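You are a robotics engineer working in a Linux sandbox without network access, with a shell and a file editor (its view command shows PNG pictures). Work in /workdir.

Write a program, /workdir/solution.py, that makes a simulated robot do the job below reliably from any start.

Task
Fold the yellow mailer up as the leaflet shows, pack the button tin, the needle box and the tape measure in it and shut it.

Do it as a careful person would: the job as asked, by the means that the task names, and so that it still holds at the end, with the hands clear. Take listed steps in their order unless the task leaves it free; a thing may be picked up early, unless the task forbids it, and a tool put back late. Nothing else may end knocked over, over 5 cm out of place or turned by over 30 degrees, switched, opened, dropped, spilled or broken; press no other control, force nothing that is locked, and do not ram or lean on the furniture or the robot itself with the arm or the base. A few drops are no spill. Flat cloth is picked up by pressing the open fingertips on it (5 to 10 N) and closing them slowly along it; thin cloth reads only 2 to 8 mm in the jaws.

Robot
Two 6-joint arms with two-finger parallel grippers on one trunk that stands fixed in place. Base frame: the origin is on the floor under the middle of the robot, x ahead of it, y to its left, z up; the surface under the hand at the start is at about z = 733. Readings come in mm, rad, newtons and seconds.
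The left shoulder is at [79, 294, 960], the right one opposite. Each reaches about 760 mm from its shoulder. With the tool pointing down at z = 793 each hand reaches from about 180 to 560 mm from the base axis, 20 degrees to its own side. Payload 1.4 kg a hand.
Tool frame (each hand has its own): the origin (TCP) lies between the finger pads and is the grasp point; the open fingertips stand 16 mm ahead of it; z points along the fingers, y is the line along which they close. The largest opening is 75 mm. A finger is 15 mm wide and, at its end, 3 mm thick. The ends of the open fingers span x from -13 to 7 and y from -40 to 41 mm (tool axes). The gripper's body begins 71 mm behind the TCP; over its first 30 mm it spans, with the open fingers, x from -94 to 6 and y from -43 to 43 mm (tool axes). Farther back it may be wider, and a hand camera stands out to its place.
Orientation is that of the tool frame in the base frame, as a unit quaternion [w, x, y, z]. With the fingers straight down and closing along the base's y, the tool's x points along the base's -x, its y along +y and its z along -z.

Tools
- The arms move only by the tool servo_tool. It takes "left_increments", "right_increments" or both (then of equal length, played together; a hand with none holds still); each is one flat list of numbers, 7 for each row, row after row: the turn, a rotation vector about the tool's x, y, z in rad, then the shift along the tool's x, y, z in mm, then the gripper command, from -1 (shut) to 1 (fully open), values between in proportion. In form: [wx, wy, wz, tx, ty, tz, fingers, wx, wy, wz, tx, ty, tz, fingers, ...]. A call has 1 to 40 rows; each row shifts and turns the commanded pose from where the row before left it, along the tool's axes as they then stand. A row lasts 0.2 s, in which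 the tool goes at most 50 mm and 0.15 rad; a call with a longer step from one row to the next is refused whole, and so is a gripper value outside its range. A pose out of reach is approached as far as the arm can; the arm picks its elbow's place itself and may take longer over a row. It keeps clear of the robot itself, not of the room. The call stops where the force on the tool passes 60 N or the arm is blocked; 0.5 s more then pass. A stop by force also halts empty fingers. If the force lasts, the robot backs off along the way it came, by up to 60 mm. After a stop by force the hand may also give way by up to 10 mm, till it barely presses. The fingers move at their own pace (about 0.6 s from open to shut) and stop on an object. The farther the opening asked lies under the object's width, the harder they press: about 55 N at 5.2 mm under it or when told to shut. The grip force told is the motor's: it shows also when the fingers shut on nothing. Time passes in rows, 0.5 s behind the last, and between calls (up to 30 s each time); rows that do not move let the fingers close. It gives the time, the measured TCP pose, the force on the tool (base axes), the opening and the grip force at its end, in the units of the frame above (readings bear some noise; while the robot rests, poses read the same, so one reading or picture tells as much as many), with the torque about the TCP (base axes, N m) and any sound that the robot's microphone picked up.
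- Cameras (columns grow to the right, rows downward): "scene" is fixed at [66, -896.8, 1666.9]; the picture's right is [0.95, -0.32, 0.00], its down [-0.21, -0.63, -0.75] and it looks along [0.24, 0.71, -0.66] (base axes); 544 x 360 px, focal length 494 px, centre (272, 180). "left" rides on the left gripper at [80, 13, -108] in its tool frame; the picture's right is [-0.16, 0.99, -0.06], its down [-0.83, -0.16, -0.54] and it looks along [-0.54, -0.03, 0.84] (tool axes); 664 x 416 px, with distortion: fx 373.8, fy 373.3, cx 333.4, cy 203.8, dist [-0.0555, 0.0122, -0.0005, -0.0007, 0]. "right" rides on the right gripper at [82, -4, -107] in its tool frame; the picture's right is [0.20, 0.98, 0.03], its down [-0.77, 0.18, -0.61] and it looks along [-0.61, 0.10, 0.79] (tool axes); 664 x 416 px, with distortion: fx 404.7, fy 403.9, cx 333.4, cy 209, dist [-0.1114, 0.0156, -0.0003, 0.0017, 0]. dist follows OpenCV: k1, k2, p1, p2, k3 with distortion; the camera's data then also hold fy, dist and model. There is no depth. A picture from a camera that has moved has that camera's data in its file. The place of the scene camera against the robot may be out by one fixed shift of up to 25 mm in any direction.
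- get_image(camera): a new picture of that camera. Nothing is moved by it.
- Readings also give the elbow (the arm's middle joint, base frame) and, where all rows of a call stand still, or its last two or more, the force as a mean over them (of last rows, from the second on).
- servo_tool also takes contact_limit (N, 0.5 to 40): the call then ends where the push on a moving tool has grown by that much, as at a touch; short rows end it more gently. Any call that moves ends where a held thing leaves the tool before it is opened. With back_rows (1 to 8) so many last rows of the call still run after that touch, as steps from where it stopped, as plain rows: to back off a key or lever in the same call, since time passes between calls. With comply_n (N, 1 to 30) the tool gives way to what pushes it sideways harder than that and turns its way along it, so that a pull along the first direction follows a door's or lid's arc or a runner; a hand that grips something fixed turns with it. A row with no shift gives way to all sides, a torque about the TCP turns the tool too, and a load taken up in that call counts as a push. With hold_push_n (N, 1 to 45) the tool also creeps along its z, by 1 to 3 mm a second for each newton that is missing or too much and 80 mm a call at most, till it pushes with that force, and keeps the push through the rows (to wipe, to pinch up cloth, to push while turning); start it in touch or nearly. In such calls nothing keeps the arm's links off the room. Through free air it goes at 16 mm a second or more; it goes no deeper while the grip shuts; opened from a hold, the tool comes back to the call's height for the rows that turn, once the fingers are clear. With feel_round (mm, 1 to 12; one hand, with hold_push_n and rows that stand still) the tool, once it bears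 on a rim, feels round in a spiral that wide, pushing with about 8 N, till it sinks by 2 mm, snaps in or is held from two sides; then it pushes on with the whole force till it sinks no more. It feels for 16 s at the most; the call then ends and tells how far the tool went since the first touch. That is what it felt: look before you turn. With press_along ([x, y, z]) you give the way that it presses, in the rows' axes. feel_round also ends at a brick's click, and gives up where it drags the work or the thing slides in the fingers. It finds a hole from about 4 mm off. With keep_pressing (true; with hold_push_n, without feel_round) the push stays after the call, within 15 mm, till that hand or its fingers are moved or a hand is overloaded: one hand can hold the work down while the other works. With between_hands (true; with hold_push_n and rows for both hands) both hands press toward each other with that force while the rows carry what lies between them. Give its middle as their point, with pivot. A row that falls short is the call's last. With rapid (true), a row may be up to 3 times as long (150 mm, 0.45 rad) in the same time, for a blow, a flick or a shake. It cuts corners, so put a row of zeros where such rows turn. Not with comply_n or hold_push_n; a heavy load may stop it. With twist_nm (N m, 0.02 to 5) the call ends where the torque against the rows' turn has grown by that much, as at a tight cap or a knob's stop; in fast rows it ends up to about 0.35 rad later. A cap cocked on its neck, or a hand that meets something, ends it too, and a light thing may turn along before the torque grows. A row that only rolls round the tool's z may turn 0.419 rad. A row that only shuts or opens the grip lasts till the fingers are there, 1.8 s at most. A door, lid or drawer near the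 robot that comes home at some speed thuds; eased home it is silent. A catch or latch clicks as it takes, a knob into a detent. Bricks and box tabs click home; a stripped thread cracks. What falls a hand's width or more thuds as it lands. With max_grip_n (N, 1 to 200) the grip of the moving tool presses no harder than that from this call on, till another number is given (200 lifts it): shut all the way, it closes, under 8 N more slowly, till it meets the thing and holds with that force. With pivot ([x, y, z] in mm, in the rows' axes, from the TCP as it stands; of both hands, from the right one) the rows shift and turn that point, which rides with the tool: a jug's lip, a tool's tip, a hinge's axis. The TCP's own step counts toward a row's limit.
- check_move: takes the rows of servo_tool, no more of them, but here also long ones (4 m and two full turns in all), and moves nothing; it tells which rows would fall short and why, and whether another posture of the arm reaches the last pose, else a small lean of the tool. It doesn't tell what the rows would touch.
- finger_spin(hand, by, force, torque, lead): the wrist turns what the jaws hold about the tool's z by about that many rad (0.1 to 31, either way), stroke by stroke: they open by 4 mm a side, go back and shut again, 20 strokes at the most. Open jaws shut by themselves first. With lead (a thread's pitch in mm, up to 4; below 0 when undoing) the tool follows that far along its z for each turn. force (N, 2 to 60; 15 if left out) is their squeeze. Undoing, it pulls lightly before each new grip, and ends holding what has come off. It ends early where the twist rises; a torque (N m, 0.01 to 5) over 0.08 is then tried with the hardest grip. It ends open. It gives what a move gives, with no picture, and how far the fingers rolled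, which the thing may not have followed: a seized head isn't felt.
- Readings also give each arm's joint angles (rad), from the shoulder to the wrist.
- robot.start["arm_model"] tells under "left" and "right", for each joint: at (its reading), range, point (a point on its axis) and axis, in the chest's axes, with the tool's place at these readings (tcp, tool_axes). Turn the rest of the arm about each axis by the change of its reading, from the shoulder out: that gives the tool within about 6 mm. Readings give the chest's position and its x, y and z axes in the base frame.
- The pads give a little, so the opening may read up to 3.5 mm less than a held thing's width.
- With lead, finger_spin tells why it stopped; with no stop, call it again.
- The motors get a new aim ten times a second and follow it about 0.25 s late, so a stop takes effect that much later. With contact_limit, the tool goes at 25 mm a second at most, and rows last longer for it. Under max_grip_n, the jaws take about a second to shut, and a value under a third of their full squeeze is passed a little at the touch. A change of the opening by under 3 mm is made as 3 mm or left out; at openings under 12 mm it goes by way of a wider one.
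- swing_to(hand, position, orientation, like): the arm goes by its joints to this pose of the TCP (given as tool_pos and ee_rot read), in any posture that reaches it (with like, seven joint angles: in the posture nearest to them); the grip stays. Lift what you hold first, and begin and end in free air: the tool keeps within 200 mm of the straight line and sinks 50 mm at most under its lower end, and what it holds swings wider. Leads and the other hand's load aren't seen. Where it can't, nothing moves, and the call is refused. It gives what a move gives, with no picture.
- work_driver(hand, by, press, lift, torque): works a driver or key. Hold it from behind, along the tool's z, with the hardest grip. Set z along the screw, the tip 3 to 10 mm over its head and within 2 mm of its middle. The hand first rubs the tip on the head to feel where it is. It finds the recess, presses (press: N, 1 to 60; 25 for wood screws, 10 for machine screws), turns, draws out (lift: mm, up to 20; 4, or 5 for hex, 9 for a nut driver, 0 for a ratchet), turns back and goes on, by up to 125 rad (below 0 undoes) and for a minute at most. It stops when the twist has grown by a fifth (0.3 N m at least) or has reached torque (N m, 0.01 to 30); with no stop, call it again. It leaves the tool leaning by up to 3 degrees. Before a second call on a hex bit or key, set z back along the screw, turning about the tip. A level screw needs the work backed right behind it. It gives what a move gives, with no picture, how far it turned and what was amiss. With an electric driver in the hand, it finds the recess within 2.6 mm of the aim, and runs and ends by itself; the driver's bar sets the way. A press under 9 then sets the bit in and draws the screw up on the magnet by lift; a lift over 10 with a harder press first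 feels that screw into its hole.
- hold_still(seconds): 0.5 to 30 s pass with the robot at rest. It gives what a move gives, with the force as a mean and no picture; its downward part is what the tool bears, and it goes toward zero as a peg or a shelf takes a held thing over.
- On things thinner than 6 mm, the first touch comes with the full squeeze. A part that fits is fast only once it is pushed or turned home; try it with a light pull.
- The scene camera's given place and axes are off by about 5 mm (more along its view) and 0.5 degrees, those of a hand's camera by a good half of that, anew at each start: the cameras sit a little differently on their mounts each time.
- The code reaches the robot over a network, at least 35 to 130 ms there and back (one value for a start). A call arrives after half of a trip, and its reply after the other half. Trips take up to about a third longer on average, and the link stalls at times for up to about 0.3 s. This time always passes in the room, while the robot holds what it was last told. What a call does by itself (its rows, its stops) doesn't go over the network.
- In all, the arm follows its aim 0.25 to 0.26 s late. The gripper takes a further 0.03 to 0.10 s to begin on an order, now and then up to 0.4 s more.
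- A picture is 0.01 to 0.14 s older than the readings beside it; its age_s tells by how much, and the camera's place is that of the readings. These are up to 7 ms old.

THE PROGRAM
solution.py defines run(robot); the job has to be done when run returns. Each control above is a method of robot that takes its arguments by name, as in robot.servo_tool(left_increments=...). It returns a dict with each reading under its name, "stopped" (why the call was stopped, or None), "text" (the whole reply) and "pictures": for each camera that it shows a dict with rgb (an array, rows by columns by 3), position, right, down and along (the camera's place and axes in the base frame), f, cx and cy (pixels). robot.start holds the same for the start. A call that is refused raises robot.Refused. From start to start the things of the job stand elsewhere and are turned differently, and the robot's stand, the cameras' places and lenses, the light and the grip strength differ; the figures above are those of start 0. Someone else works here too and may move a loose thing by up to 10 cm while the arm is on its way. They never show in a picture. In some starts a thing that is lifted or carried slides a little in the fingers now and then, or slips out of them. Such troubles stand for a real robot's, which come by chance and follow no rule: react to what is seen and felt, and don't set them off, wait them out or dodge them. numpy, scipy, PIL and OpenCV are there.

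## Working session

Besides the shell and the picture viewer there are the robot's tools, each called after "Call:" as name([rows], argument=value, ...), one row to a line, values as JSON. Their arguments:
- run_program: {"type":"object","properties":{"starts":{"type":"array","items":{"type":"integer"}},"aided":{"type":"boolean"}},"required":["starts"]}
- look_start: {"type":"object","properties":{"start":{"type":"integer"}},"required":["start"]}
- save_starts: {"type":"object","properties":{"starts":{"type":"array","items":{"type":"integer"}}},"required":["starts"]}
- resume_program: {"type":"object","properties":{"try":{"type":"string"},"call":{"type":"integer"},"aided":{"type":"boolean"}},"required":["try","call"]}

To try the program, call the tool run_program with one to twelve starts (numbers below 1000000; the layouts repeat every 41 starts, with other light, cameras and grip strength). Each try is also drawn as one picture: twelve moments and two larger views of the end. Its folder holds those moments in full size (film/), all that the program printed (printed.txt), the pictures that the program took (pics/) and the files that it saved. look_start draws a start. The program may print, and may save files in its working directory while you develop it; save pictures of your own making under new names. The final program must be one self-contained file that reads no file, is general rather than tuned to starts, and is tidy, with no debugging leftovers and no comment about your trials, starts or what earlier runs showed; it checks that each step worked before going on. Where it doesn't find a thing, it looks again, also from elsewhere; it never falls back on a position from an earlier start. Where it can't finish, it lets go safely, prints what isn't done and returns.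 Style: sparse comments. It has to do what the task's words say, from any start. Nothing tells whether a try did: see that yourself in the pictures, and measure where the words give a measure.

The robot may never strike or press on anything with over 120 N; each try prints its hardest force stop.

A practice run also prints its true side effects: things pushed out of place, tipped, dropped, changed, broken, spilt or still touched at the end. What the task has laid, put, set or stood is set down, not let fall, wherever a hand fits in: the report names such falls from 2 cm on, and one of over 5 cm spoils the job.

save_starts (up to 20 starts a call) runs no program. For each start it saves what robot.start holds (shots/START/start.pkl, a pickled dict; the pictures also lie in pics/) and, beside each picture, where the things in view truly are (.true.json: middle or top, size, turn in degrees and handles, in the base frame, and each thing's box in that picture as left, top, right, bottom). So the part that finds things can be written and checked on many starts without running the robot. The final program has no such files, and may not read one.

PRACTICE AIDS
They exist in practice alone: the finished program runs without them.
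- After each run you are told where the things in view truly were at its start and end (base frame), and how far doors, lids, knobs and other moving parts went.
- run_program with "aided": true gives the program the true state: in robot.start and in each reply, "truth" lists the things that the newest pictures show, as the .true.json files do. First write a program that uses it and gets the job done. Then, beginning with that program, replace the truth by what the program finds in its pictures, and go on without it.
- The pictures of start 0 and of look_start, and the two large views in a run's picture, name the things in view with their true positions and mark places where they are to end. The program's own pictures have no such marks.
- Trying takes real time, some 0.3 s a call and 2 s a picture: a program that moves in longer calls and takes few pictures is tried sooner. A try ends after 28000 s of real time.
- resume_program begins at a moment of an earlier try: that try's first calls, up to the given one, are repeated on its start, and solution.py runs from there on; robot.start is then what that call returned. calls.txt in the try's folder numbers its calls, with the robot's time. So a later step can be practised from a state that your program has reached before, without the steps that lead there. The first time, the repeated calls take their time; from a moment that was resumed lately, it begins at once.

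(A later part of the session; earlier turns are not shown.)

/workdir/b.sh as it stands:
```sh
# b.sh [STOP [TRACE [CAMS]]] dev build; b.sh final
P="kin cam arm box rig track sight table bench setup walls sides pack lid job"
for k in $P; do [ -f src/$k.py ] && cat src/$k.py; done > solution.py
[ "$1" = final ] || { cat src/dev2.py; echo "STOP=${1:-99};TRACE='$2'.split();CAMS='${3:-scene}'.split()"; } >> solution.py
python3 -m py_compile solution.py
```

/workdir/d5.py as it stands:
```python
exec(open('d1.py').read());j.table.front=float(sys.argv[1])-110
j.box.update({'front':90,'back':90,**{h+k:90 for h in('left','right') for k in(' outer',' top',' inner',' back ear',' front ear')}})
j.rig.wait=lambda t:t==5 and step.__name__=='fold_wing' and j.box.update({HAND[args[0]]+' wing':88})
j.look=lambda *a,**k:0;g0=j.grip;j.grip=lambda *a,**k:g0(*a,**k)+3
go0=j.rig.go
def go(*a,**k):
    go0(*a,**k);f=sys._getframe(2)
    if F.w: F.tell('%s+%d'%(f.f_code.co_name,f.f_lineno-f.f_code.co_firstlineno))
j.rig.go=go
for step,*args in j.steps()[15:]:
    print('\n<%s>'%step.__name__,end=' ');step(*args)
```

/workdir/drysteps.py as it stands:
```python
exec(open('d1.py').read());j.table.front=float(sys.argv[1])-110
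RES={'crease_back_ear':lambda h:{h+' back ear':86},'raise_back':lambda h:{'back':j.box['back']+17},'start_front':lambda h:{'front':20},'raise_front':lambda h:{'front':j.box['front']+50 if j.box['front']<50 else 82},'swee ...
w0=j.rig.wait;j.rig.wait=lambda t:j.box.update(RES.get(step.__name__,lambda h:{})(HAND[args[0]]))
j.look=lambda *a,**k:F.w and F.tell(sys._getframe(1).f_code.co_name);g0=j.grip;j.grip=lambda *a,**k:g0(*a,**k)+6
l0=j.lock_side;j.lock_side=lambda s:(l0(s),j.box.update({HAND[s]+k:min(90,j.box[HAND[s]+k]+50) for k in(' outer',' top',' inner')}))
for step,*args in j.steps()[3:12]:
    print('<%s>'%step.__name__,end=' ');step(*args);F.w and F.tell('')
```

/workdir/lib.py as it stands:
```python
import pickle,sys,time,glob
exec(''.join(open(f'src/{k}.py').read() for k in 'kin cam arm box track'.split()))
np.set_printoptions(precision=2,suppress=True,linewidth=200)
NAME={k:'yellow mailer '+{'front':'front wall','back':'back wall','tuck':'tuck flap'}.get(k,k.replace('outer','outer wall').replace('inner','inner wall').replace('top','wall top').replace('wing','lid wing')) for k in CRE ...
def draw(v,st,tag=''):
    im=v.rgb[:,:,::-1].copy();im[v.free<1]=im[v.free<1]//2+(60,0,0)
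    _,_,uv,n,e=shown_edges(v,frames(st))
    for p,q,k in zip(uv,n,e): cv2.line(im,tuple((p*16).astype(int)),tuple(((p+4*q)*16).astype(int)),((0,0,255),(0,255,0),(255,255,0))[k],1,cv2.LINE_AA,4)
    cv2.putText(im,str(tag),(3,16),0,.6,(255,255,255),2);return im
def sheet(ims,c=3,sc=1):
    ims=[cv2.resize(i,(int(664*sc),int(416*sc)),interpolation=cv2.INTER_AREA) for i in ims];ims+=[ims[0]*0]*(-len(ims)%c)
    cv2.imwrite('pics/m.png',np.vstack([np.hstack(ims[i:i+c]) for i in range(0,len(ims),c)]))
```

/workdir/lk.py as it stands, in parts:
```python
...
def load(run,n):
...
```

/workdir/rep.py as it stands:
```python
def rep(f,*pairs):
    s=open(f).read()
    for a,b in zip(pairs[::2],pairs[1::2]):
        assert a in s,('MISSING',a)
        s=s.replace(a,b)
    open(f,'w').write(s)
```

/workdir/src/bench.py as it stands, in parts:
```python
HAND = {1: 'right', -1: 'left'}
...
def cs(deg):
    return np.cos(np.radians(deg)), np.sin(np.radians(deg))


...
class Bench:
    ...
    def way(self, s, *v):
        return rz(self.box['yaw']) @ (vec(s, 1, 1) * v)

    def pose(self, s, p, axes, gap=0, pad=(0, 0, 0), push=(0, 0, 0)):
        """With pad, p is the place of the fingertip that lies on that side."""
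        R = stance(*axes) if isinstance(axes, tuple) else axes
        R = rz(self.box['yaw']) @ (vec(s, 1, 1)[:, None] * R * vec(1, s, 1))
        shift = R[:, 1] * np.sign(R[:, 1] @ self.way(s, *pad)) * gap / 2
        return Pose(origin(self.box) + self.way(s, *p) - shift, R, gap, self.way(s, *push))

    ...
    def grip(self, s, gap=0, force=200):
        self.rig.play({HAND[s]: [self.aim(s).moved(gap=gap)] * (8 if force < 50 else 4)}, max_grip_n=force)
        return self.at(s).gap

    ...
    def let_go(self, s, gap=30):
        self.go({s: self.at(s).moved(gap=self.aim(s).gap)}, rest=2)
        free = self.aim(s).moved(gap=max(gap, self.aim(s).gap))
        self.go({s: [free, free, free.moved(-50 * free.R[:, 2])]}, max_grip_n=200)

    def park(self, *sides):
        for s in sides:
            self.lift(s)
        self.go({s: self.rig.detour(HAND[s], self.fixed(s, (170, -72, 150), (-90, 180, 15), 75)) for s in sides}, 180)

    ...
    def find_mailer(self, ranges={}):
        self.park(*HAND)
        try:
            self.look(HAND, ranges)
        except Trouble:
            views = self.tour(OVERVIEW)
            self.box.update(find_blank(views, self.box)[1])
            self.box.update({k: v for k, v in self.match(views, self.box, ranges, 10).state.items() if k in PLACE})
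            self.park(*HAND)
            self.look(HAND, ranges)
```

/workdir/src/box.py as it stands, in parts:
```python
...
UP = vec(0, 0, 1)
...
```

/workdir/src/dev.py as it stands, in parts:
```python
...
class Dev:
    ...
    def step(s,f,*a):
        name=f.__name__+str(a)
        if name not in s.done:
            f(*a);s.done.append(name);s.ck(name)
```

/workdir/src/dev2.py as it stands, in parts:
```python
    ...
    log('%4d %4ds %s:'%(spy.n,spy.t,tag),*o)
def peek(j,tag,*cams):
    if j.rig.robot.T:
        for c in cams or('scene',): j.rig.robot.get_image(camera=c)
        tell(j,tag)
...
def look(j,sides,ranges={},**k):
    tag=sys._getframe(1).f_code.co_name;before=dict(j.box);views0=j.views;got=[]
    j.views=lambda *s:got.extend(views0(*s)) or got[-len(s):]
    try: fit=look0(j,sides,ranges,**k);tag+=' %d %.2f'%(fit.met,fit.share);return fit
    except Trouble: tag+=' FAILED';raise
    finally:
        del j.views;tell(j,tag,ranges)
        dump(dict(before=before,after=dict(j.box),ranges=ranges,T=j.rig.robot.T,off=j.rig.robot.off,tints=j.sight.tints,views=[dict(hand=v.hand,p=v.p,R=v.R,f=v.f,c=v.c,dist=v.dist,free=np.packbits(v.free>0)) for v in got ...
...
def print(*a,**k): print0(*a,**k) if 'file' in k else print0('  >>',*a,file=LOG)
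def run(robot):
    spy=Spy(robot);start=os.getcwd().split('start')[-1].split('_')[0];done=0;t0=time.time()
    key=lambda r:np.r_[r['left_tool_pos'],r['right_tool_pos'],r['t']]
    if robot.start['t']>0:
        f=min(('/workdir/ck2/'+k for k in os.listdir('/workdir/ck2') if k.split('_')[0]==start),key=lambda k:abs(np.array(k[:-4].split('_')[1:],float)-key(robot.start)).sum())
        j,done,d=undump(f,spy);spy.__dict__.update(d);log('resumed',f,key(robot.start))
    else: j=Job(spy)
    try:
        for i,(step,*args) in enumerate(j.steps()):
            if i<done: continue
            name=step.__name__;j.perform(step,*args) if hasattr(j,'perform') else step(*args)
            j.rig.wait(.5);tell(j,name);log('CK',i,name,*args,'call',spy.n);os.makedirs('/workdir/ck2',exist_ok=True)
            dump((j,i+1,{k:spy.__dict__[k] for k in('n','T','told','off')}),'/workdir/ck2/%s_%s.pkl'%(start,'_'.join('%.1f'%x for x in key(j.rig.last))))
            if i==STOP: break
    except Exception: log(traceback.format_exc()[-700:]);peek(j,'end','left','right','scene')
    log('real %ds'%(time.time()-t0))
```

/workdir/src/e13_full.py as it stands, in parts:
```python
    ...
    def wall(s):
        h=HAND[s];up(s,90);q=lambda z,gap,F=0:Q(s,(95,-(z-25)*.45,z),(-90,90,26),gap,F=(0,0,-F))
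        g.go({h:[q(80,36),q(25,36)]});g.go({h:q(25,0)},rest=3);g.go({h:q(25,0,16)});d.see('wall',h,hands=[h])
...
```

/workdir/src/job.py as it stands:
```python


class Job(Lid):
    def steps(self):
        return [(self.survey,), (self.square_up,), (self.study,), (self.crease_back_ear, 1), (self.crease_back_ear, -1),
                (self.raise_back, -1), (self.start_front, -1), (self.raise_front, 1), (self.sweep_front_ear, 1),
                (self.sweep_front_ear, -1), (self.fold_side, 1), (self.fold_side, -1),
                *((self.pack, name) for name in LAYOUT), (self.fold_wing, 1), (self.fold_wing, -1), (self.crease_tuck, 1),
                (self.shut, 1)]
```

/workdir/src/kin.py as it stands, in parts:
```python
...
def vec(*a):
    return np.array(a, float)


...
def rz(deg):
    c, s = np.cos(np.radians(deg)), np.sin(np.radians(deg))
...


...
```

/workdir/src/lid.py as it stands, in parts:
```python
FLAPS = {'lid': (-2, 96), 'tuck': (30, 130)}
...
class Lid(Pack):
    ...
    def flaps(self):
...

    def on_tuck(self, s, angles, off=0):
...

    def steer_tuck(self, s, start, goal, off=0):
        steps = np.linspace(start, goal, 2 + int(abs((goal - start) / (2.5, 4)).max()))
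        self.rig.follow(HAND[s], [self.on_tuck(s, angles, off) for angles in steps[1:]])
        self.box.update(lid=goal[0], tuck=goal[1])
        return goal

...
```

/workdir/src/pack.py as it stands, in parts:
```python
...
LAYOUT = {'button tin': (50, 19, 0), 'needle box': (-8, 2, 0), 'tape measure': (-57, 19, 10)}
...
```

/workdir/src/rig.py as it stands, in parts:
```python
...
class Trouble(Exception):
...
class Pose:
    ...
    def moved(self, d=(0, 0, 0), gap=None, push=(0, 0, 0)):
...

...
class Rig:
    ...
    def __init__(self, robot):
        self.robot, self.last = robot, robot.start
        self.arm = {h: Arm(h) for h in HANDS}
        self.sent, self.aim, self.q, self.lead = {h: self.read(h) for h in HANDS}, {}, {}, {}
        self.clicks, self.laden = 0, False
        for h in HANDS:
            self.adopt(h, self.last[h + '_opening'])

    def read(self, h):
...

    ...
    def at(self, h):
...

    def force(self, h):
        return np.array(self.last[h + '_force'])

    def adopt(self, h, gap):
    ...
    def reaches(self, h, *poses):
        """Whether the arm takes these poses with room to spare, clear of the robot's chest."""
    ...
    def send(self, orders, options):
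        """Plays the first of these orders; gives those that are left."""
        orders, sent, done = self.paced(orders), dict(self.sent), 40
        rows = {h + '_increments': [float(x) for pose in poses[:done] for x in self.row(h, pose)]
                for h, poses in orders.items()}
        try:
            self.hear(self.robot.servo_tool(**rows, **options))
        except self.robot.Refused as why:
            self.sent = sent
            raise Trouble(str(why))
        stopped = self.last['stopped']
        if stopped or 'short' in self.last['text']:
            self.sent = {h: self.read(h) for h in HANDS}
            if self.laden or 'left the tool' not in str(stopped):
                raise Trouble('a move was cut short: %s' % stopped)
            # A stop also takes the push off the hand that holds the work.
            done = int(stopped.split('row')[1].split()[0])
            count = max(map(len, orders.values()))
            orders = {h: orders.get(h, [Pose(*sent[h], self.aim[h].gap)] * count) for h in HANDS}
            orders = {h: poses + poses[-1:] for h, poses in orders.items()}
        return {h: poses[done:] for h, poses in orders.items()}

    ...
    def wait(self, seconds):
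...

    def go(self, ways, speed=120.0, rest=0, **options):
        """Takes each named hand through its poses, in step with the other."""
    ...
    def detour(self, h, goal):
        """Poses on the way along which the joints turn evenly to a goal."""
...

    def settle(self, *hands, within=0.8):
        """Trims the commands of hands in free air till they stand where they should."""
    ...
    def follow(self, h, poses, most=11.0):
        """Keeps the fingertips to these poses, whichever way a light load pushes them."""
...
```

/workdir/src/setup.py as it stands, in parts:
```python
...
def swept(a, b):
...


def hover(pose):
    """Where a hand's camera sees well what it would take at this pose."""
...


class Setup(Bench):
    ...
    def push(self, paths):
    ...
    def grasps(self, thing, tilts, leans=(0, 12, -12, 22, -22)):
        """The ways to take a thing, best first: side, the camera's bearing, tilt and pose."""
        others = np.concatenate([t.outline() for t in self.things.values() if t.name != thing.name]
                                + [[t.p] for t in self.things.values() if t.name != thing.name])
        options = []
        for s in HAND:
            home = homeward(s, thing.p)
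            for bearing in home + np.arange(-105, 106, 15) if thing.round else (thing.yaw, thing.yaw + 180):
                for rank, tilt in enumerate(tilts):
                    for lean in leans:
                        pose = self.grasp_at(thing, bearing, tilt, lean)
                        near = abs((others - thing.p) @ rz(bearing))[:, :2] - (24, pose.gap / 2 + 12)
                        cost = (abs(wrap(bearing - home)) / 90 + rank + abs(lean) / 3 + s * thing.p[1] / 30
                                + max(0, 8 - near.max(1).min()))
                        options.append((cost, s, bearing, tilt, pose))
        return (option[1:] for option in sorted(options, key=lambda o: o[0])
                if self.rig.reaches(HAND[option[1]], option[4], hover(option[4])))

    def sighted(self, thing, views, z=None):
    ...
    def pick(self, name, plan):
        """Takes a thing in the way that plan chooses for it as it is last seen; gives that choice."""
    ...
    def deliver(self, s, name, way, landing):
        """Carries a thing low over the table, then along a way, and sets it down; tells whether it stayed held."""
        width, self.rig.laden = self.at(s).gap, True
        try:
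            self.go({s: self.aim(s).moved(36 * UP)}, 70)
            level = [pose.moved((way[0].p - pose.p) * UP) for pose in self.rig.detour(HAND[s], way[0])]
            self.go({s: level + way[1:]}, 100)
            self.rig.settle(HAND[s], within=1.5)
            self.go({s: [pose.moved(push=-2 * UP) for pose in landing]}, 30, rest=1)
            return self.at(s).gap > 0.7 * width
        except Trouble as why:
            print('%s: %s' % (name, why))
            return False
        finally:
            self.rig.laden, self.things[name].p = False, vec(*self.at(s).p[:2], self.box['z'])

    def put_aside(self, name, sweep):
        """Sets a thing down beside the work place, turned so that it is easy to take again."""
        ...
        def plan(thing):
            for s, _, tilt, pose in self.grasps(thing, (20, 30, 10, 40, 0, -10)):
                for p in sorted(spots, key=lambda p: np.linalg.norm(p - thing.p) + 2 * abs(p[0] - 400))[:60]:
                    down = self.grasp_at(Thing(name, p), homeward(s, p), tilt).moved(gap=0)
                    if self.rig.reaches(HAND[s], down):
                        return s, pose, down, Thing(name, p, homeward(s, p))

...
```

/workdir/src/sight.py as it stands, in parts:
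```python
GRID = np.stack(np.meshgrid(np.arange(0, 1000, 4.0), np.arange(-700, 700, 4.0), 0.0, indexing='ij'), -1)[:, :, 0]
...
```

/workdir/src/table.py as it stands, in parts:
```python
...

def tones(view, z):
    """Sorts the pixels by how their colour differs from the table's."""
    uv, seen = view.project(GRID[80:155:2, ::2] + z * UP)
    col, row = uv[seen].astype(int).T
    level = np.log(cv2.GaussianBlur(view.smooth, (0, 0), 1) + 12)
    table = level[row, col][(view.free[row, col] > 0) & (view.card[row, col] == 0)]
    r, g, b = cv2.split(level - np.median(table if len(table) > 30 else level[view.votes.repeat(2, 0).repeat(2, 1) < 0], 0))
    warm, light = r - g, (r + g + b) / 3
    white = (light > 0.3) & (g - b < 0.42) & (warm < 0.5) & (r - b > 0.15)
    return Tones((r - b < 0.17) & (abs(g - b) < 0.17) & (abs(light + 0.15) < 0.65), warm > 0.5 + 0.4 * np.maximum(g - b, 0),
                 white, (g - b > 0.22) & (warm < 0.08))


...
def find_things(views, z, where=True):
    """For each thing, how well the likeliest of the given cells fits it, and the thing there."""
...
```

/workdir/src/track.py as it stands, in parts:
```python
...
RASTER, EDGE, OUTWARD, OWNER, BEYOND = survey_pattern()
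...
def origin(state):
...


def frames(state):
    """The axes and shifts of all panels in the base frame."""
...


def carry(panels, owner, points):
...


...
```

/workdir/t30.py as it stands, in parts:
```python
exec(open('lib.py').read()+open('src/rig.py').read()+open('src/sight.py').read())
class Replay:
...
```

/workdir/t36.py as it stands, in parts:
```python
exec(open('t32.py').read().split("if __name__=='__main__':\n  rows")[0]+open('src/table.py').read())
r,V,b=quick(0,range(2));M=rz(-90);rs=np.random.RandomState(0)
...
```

```bash
cd /workdir && python3 - <<'E'
from rep import rep
s=open('src/lid.py').read();i=s.index('    def steer_tuck(')
open('src/lid.py','w').write(s[:i]+'''    def steer_tuck(self, s, start, goal):
        steps = np.linspace(start, goal, 2 + int(abs((goal - start) / (2.5, 4)).max()))
        self.rig.follow(HAND[s], [self.on_tuck(s, angles) for angles in steps[1:]])
        self.box.update(lid=goal[0], tuck=goal[1])
        return goal

    def astride_hinge(self, s, lid, force=0, off=0):
        """One finger on the lid, the other behind the back wall."""
        c, n = cs(lid)
        return self.pose(s, (-12, 35 + off, 56.5 + (4 + 28 * c) / n + off), (-56, 180, 57), 54, (0, -1, 0),
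                         (0, -min(force, 1.5 + force * c), -force * n))

    def leave_hinge(self, s):
        self.go({s: [self.aim(s).moved(self.way(s, *d)) for d in ((0, 0, 0), (0, 12, 20), (140, 5, 70))]})

    def tuck_in(self, s):
        """The other hand steers the tuck behind the front wall; this one helps the lid down and backs the mailer."""
        aim, force = self.flaps(), 6
        near, half = self.on_tuck(-s, aim, 18), max(41, aim[0] + 3)
        self.go({-s: [*self.rig.detour(HAND[-s], near.moved(self.way(-s, 120, 0, 10))), near]})
        self.go({-s: self.on_tuck(-s, aim, 4)}, 60)
        self.rig.settle(HAND[-s])
        for lid, tuck in (aim + (7, 12), (aim[0] + 14, 91), (half, 92)):
            aim = self.steer_tuck(-s, aim, vec(min(lid, half), tuck))
        near = self.astride_hinge(s, half, off=14)
        self.go({s: [*self.rig.detour(HAND[s], near.moved(self.way(s, 135, -10, 10))), near]})
        self.go({s: self.astride_hinge(s, half, off=4)}, 50)
        self.rig.settle(HAND[s])
        lid = half - 4
        for _ in range(12):
            goal = vec(np.clip(lid + 6, aim[0], 73), 115)
            self.go({s: self.astride_hinge(s, goal[0], force)}, 30)
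            aim = self.steer_tuck(-s, aim, goal)
            self.look(HAND, {'lid': (aim[0] - 15, 92), 'tuck': (55, 130)})
            lid, tuck = self.flaps()
            if lid > 69.5 or tuck < 85:
                break
            force = min(force + np.clip((aim[0] - lid) / 2, 0, 2), 22)
        inside = lid > 68 and tuck > 88
        if inside:
            self.go({s: self.astride_hinge(s, 76, force + 3)}, 30)
        self.go({-s: self.at(-s).moved(gap=0)}, 30, rest=1)
        self.go({-s: self.aim(-s).moved(-35 * self.aim(-s).R[:, 2])}, 40)
        return inside

    def press_lid(self, s):
        def top(y, z, force=0):
            return self.pose(s, (20, y, z), (-10, 150, 36), push=(0, 0, -force))

        self.go({s: [top(-85, 115), top(-34, 115)]})
        self.go({s: [top(-34, 80, 2), top(-34, 62, 4), top(-34, 60, 14)]}, 40, rest=3)
        if self.aim(-s).push.any():
            self.leave_hinge(-s)
        self.rig.wait(6)
        self.go({s: [top(-34, 62), top(-34, 110)]}, 60)
        self.box.update(lid=90, tuck=90)

    def lid_is_down(self):
        """Looks along the top of the mailer from both sides."""
        self.go({s: self.rig.detour(HAND[s], self.pose(s, (125, -25, 85), (0, 180, 50), 75)) for s in HAND})
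        self.look(HAND, FLAPS)
        self.park(*HAND)
        return self.box['lid'] > 87

    def shut(self, s):
        for _ in range(5):
            self.find_mailer(FLAPS)
            if self.box['lid'] < 66 and not self.tuck_in(s):
                self.leave_hinge(s)
                continue
            self.press_lid(-s)
            self.find_mailer(FLAPS)
            if self.box['lid'] > 80 and self.lid_is_down():
                return
        raise Trouble('the lid does not stay shut')
''')
E
ls runs/080*/look* runs/081*/look* | tr '\n' ' '
cat > t52.py <<'E'
from lk import *
for f in sorted(glob.glob('runs/08[01]*/look*.pkl')):
    n=int(f[-8:-4]);d=load(f[5:8],n);b=d['after'];L=lambda p:(p-origin(b))@rz(b['yaw'])
    inside=(abs(L(GRID))[...,:2]<(80,48)).all(2);r=find_things(d['views'],b['z']+3,inside)
    print(f[5:8],n,len(d['views']),[(k[:3],round(float(s),2),L(t.p)[:2].round().tolist()) for k,(s,t) in r.items()])
E
python3 t52.py
```

```text
runs/080_start7/look0630.pkl runs/080_start7/look0666.pkl runs/080_start7/look0702.pkl runs/081_start7/look0738.pkl runs/081_start7/look0755.pkl runs/081_start7/look0762.pkl runs/081_start7/look0779.pkl 080 630 2 [('nee', -0.9, [-41.0, -48.0]), ('but', 0.0, [-41.0, -48.0]), ('tap', -0.25, [-41.0, -48.0])]
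080 666 2 [('nee', -0.9, [-63.0, 13.0]), ('but', 0.88, [41.0, 21.0]), ('tap', 0.07, [45.0, 21.0])]
080 702 2 [('nee', 1.05, [-10.0, -5.0]), ('but', 0.9, [43.0, 21.0]), ('tap', 0.44, [-10.0, 3.0])]
081 738 2 [('nee', 0.92, [-10.0, -0.0]), ('but', 0.9, [43.0, 21.0]), ('tap', 0.51, [-54.0, 13.0])]
081 755 1 [('nee', 1.02, [-6.0, -3.0]), ('but', 0.62, [51.0, 18.0]), ('tap', 0.6, [-50.0, 11.0])]
081 762 2 [('nee', 0.96, [-7.0, -4.0]), ('but', 0.92, [46.0, 22.0]), ('tap', 0.55, [-51.0, 10.0])]
081 779 1 [('nee', 0.98, [-11.0, -6.0]), ('but', 0.88, [39.0, 24.0]), ('tap', 0.48, [-58.0, 13.0])]
```

```bash
cd /workdir && python3 - <<'E'
from rep import rep
s=open('src/pack.py').read();i=s.index('    def peek(')
open('src/pack.py','w').write(s[:i]+'''    def in_tray(self, name, views):
        where = (abs((GRID - origin(self.box)) @ rz(self.box['yaw']))[..., :2] < (80, 48)).all(2)
        for other in list(LAYOUT)[:list(LAYOUT).index(name)]:
            where &= self.things[other].distance(GRID) > 8
        score, seen = find_things(views, self.box['z'] + 3, where)[name]
        if score > 0.35:
            self.things[name] = seen
        return score > 0.35

    def pack(self, name):
        for _ in range(5):
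            views = self.find_mailer().views
            if np.linalg.norm(self.things[name].p - origin(self.box)) < 200:
                self.go({1: self.pose(1, (45, -18, 100), (0, 180, 5), 75)})
                if self.in_tray(name, views + self.views(1)):
                    return
                self.park(1)
            choice = self.pick(name, self.stowing)
            if not choice:
                self.put_aside(name, swept(self.box, self.box))
                continue
            s, _, way = choice
            if self.deliver(s, name, way[:-2], way[-2:]):
                self.grip(s, self.at(s).gap + 7)
                self.go({s: [pose.moved(gap=self.aim(s).gap) for pose in way[4:2:-1]]}, 70)
        raise Trouble('the %s is not in the mailer' % name)
''')
rep('src/table.py',"""

def tones(""","""
    def distance(self, points):
        flat = abs((points - self.p) @ rz(self.yaw))[..., :2]
        return np.linalg.norm(flat, axis=-1) - self.half[0] if self.round else (flat - self.half[:2]).max(-1)


def tones(""")
rep('src/bench.py',"""        try:
            self.look(HAND, ranges)""","""        try:
            return self.look(HAND, ranges)""","""            self.park(*HAND)
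            self.look(HAND, ranges)
""","""            self.park(*HAND)
            return self.look(HAND, ranges)

    def spares_mailer(self, pose):
        x, y, z = ((carry(frames(self.box), OWNER, EDGE) - pose.p) @ pose.R).T
        hand = (x < 10) & (x > np.maximum(z - 10, -100)) & (abs(y) < pose.gap / 2 + 6 - z / 3) & (abs(z + 100) < 100)
        return not (hand | (abs(np.c_[x - 55, y, z + 137]) < (55, 22, 22)).all(1)).any()
""")
rep('src/setup.py',"""        return (option[1:] for option in sorted(options, key=lambda o: o[0])
                if self.rig.reaches(HAND[option[1]], option[4], hover(option[4])))
""","""        for _, s, _, tilt, pose in sorted(options, key=lambda option: option[0]):
            if self.rig.reaches(HAND[s], pose, hover(pose)) and all(map(self.spares_mailer, (pose, hover(pose)))):
                yield s, tilt, pose
""","options.append((cost, s, bearing, tilt, pose))\n        for _, s, _, tilt","options.append((cost, s, tilt, pose))\n        for _, s, tilt","side, the camera's bearing, tilt and pose","side, tilt and pose","for s, _, tilt, pose in self.grasps","for s, tilt, pose in self.grasps")
rep('src/pack.py',"for s, _, tilt, pose in self.grasps","for s, tilt, pose in self.grasps")
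open('src/job.py','w').write('''

class Job(Lid):
    def steps(self):
        return [('finding everything', self.survey), ('squaring the blank up', self.square_up),
                ('measuring the blank', self.study),
                *((HAND[s] + ' back ear', self.crease_back_ear, s) for s in HAND), ('back wall', self.raise_back, -1),
                ('creasing the front wall', self.start_front, -1), ('front wall', self.raise_front, 1),
                *((HAND[s] + ' front ear', self.sweep_front_ear, s) for s in HAND),
                *((HAND[s] + ' side wall', self.fold_side, s) for s in HAND),
                *(('packing the ' + name, self.pack, name) for name in LAYOUT),
                *((HAND[s] + ' lid wing', self.fold_wing, s) for s in HAND),
                ('tuck flap', self.crease_tuck, 1), ('shutting the lid', self.shut, 1)]

    def release(self):
        """Takes the load off both hands, then opens and withdraws each as far as it will go."""
        def relax(s):
            self.go({s: self.at(s).moved(gap=self.aim(s).gap)}, rest=1)

        def back_off(s):
            self.let_go(s, self.at(s).gap + 16 if self.aim(s).gap == 0 and self.at(s).gap > 0.8 else 0)

        for action in (relax, back_off, self.park, self.park):
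            for s in HAND:
                with suppress(Trouble):
                    action(s)

    def perform(self, step, *args):
        for _ in range(3):
            try:
                step(*args)
                return True
            except Trouble as why:
                print('trouble:', why)
                self.release()
        return False


def run(robot):
    job = Job(robot)
    steps = job.steps()
    for i, (_, *step) in enumerate(steps):
        if not job.perform(*step):
            return print('not done:', ', '.join(name for name, *_ in steps[i:]))
    print('the mailer is folded, packed and shut')
''')
rep('src/dev2.py',"for i,(step,*args) in enumerate(j.steps()):","for i,(_,step,*args) in enumerate(j.steps()):","j.perform(step,*args) if hasattr(j,'perform') else step(*args)","assert j.perform(step,*args)")
rep('d5.py',"for step,*args in","for _,step,*args in","j.look=lambda *a,**k:0;","j.look=lambda *a,**k:0;")
E
grep -n "steps()" drysteps.py; sed -i 's/for step,\*args in/for _,step,*args in/' drysteps.py; head -12 src/kin.py; cat src/sight.py
```

```text
6:for step,*args in j.steps()[3:12]:
import copy
from collections import namedtuple

import cv2
import numpy as np
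from scipy.optimize import least_squares
from scipy.spatial.transform import Rotation as Rot

HANDS = ('left', 'right')
SIDE = {'left': 1.0, 'right': -1.0}
DOWN = np.diag([-1.0, 1.0, -1.0])
LOW = np.array([-2.583, -1.536, 0.035, -1.536, 0.035, -2.059])


GRID = np.stack(np.meshgrid(np.arange(0, 1000, 4.0), np.arange(-700, 700, 4.0), 0.0, indexing='ij'), -1)[:, :, 0]


def from_above(view, layer, z):
    """A layer of a picture laid out on the grid at height z; zero where it isn't seen."""
    uv, seen = view.project(GRID + z * UP)
    return cv2.remap(layer.astype('f4') * view.free, uv.astype('f4'), None, cv2.INTER_LINEAR) * seen


def footprint(state):
    R, t = frames(state)
    cells = np.zeros(GRID.shape[:2], 'u1')
    for k, (*_, outline) in enumerate(PANELS.values()):
        cv2.fillPoly(cells, [np.round((outline @ R[k].T + t[k] - GRID[0, 0])[:, 1::-1] / 4).astype('i4')], 1)
    return cells


def find_blank(views, box):
    votes = sum(from_above(view, 2 * view.card - 1, box['z']) for view in views).clip(-1, 1)
    votes = cv2.copyMakeBorder(votes, 75, 75, 75, 75, cv2.BORDER_CONSTANT)
    best = []
    for yaw in range(-270, 90, 5):
        stamp = footprint({**box, 'x': 300, 'y': -400, 'yaw': yaw})[:151, :151].astype('f4')
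        _, score, _, (j, i) = cv2.minMaxLoc(cv2.matchTemplate(votes, stamp, cv2.TM_CCORR))
        best.append((score / stamp.sum(), {**box, 'x': GRID[i, j, 0], 'y': GRID[i, j, 1], 'yaw': yaw}))
    return max(best, key=lambda b: b[0])


def fingertips(view):
    """Where the ends of the open fingers seem to lie in the tool's axes."""
    tips = []
    for side in (-39, 39):
        Y, Z = np.meshgrid(side + np.arange(-14, 14, 0.1), np.arange(30, 0, -0.1))
        uv = view.pixels((np.stack([np.full(Y.shape, 6), Y, Z], -1) - view.mount[0]) @ view.mount[1])[0]
        patch = cv2.remap(view.rgb.max(2).astype('f4'), uv.astype('f4'), None, cv2.INTER_LINEAR)
        dark = patch < (np.percentile(patch[-60:], 5) + np.median(patch)) / 2 + 1
        _, labels, stats, _ = cv2.connectedComponentsWithStats(dark.astype('u1'))
        finger = labels == 1 + stats[1:, 4].argmax()
        row = np.argmax(finger.sum(1) >= 15)
        tips.append((6, np.average(Y[row:row + 20], weights=finger[row:row + 20] + 1e-9), Z[row, 0]))
    return tips


class Sight:
    """The hands' cameras. Pictures of the flat blank tell by how much the arms' readings are off."""

    def __init__(self, rig):
        self.rig = rig
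        self.tints, self.tips = {h: [] for h in HANDS}, {h: [] for h in HANDS}
        self.fixes, self.places = [], []

    def view(self, h):
        rig = self.rig
        view = View(rig.robot.get_image(camera=h)['pictures'][h], np.median(self.tints[h] or [(0.5, 1.0)], 0))
        p, R = rig.read(h)
        view.hand, view.q, view.mount = h, rig.angles(h), (R.T @ (view.p - p), R.T @ view.R)
        for k in HANDS:
            solids = rig.arm[k].solids(rig.angles(k), rig.last[k + '_opening'])
            self.placed(view).hide(solids[:3] if k == h else solids)
        if rig.last[h + '_opening'] > 74.5:
            self.tips[h].append(fingertips(view))
        return view

    def placed(self, view):
        view.p, view.R = self.rig.arm[view.hand].camera(view.q, view.mount)
        return view

    def fix(self, view, blank):
        """Finds where a picture was taken against the flat blank."""
        nudge = climb(lambda d: likeness([view.nudged(d * (5, 5, 5, 1, 1, 1))], blank, 0), np.zeros(6), (3, 1, 0.4))
        fit = refine([view.nudged(nudge * (5, 5, 5, 1, 1, 1))], blank, {}, (25, 4), (14, 10, 7, 5, 3, 2.5, 2.5))
        if fit.met < 60 or fit.share < 0.7:
            return False
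        seen, M = fit.views[0], rz(blank['yaw'])
        noise = fit.cover + np.diag(np.repeat((0.4, 0.12), 3) ** 2)
        self.fixes.append((view.hand, view.q, view.mount, self.rig.arm[view.hand].terms(view.q), len(self.places) - 1,
                           M.T @ (seen.p - origin(blank)), M.T @ seen.R, np.linalg.inv(np.linalg.cholesky(noise))))
        r, g, b = np.median(view.smooth[::2, ::2][silhouette(seen, frames(blank)) & (view.votes != 0)], 0)
        self.tints[view.hand].append((b / g, g / r))
        return True

    def calibrate(self, blank):
        """Fits both arms' errors and the blank's places to all fixes; gives the newest place."""
        arms, n = self.rig.arm, len(ERRORS)
        tips = {h: np.median(self.tips[h], 0) for h in HANDS}

        def misses(x):
            errors, places, out, mounts = dict(zip(HANDS, (x[:n], x[n:2 * n]))), x[2 * n + 1:].reshape(-1, 3), [], {}
            for h, q, mounts[h], terms, k, p, R, whiten in self.fixes:
                (a, A), M = arms[h].camera(q, mounts[h], errors[h], terms), rz(places[k, 2])
                D = A.T @ M @ R
                miss = whiten @ np.r_[A.T @ (M @ p + (*places[k, :2], x[2 * n]) - a),
                                      np.degrees((D - D.T)[(2, 0, 1), (1, 2, 0)]) / 2]
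                out.append(miss / (1 + miss @ miss / 30) ** 0.25)
            for h, (c, _) in mounts.items():
                lean, shift = turn(np.radians(errors[h][33:])), errors[h][30:33]
                out += [1000 * (unit(lean @ (tip - c)) - unit(vec(6, y, 16) - c - shift))
                        for tip, y in zip(tips[h], (-39.5, 38.5))]
            return np.concatenate([*out, x[:2 * n] / np.tile(ERRORS, 2), (x[2 * n:] - first[2 * n:]) / 50])

        first = np.r_[arms['left'].errors, arms['right'].errors, blank['z'], np.ravel(self.places)]
        x = least_squares(misses, first, method='lm', ftol=1e-3).x
        good = np.linalg.norm(misses(x)[:6 * len(self.fixes)].reshape(-1, 6), axis=1) < 6.5
        self.fixes = [fix for fix, ok in zip(self.fixes, good) if ok]
        for h, errors in zip(HANDS, (x[:n], x[n:2 * n])):
            arms[h].errors = errors
            self.rig.rebase(h)
        self.places = list(x[2 * n + 1:].reshape(-1, 3))
        blank = {**blank, 'z': x[2 * n], **dict(zip(PLACE, self.places[-1]))}
        return blank if good.all() else self.calibrate(blank)

    def study(self, views, blank):
        """Takes in pictures of the blank at one place; gives that place, or None if too few of them agree."""
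        before = list(self.fixes)
        self.places.append([blank[k] for k in PLACE])
        for _ in range(2):
            self.fixes = list(before)
            count = sum(self.fix(self.placed(view), blank) for view in views)
            blank = self.calibrate(blank)
        kept = [fix[0] for fix in self.fixes if fix[4] == len(self.places) - 1]
        if len(kept) > 0.8 * count and all(kept.count(h) >= 3 for h in HANDS):
            return blank
        self.fixes = before
        self.calibrate(blank)
```

```bash
cd /workdir && python3 - <<'E'
from rep import rep
rep('src/kin.py',"from collections import namedtuple\n","from collections import namedtuple\nfrom contextlib import suppress\n")
rep('src/rig.py',"self.clicks, self.laden = 0, False","self.clicks, self.carried = 0, {}","if self.laden or 'left","if not self.holds() or 'left",
"    def force(self, h):\n        return np.array(self.last[h + '_force'])\n","    def holds(self):\n        return all(self.last[h + '_opening'] > 0.75 * width for h, width in self.carried.items())\n")
rep('src/setup.py',"width, self.rig.laden = self.at(s).gap, True","self.rig.carried = {HAND[s]: self.at(s).gap}",
"""            return self.at(s).gap > 0.7 * width
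        except Trouble as why:
            print('%s: %s' % (name, why))
            return False
        finally:
            self.rig.laden, self.things[name].p = False, vec(""","""            return True
        except Trouble as why:
            print('%s: %s' % (name, why))
            self.rig.wait(1)
            if self.rig.holds():
                self.go({s: self.aim(s).moved((landing[0].p - self.aim(s).p) * UP)}, 40, rest=1)
                self.grip(s, self.at(s).gap + 10)
            return False
        finally:
            self.rig.carried, self.things[name].p = {}, vec(""")
E
grep -n "\.force(" src/[a-c]*.py src/[j-w]*.py | grep -v rig0; sh b.sh 99; python3 dry.py 405 "$(cat d5.py)" 2>&1 | tail -4 | tr '\n' ' '| cut -c1-700
```

```text
<fold_wing>  <fold_wing>  <crease_tuck>  <shut> steer_tuck+2 {'cc': 33}; steer_tuck+2 {'cc': 32}; steer_tuck+2 {'cc': 31}; steer_tuck+2 {'cc': 30}; steer_tuck+2 {'cc': 27}; steer_tuck+2 {'cc': 25}; tuck_in+16 {'cc': 30}; steer_tuck+2 {'cc': 35}; steer_tuck+2 {'cc': 34}; steer_tuck+2 {'cc': 34}; end ;  
```

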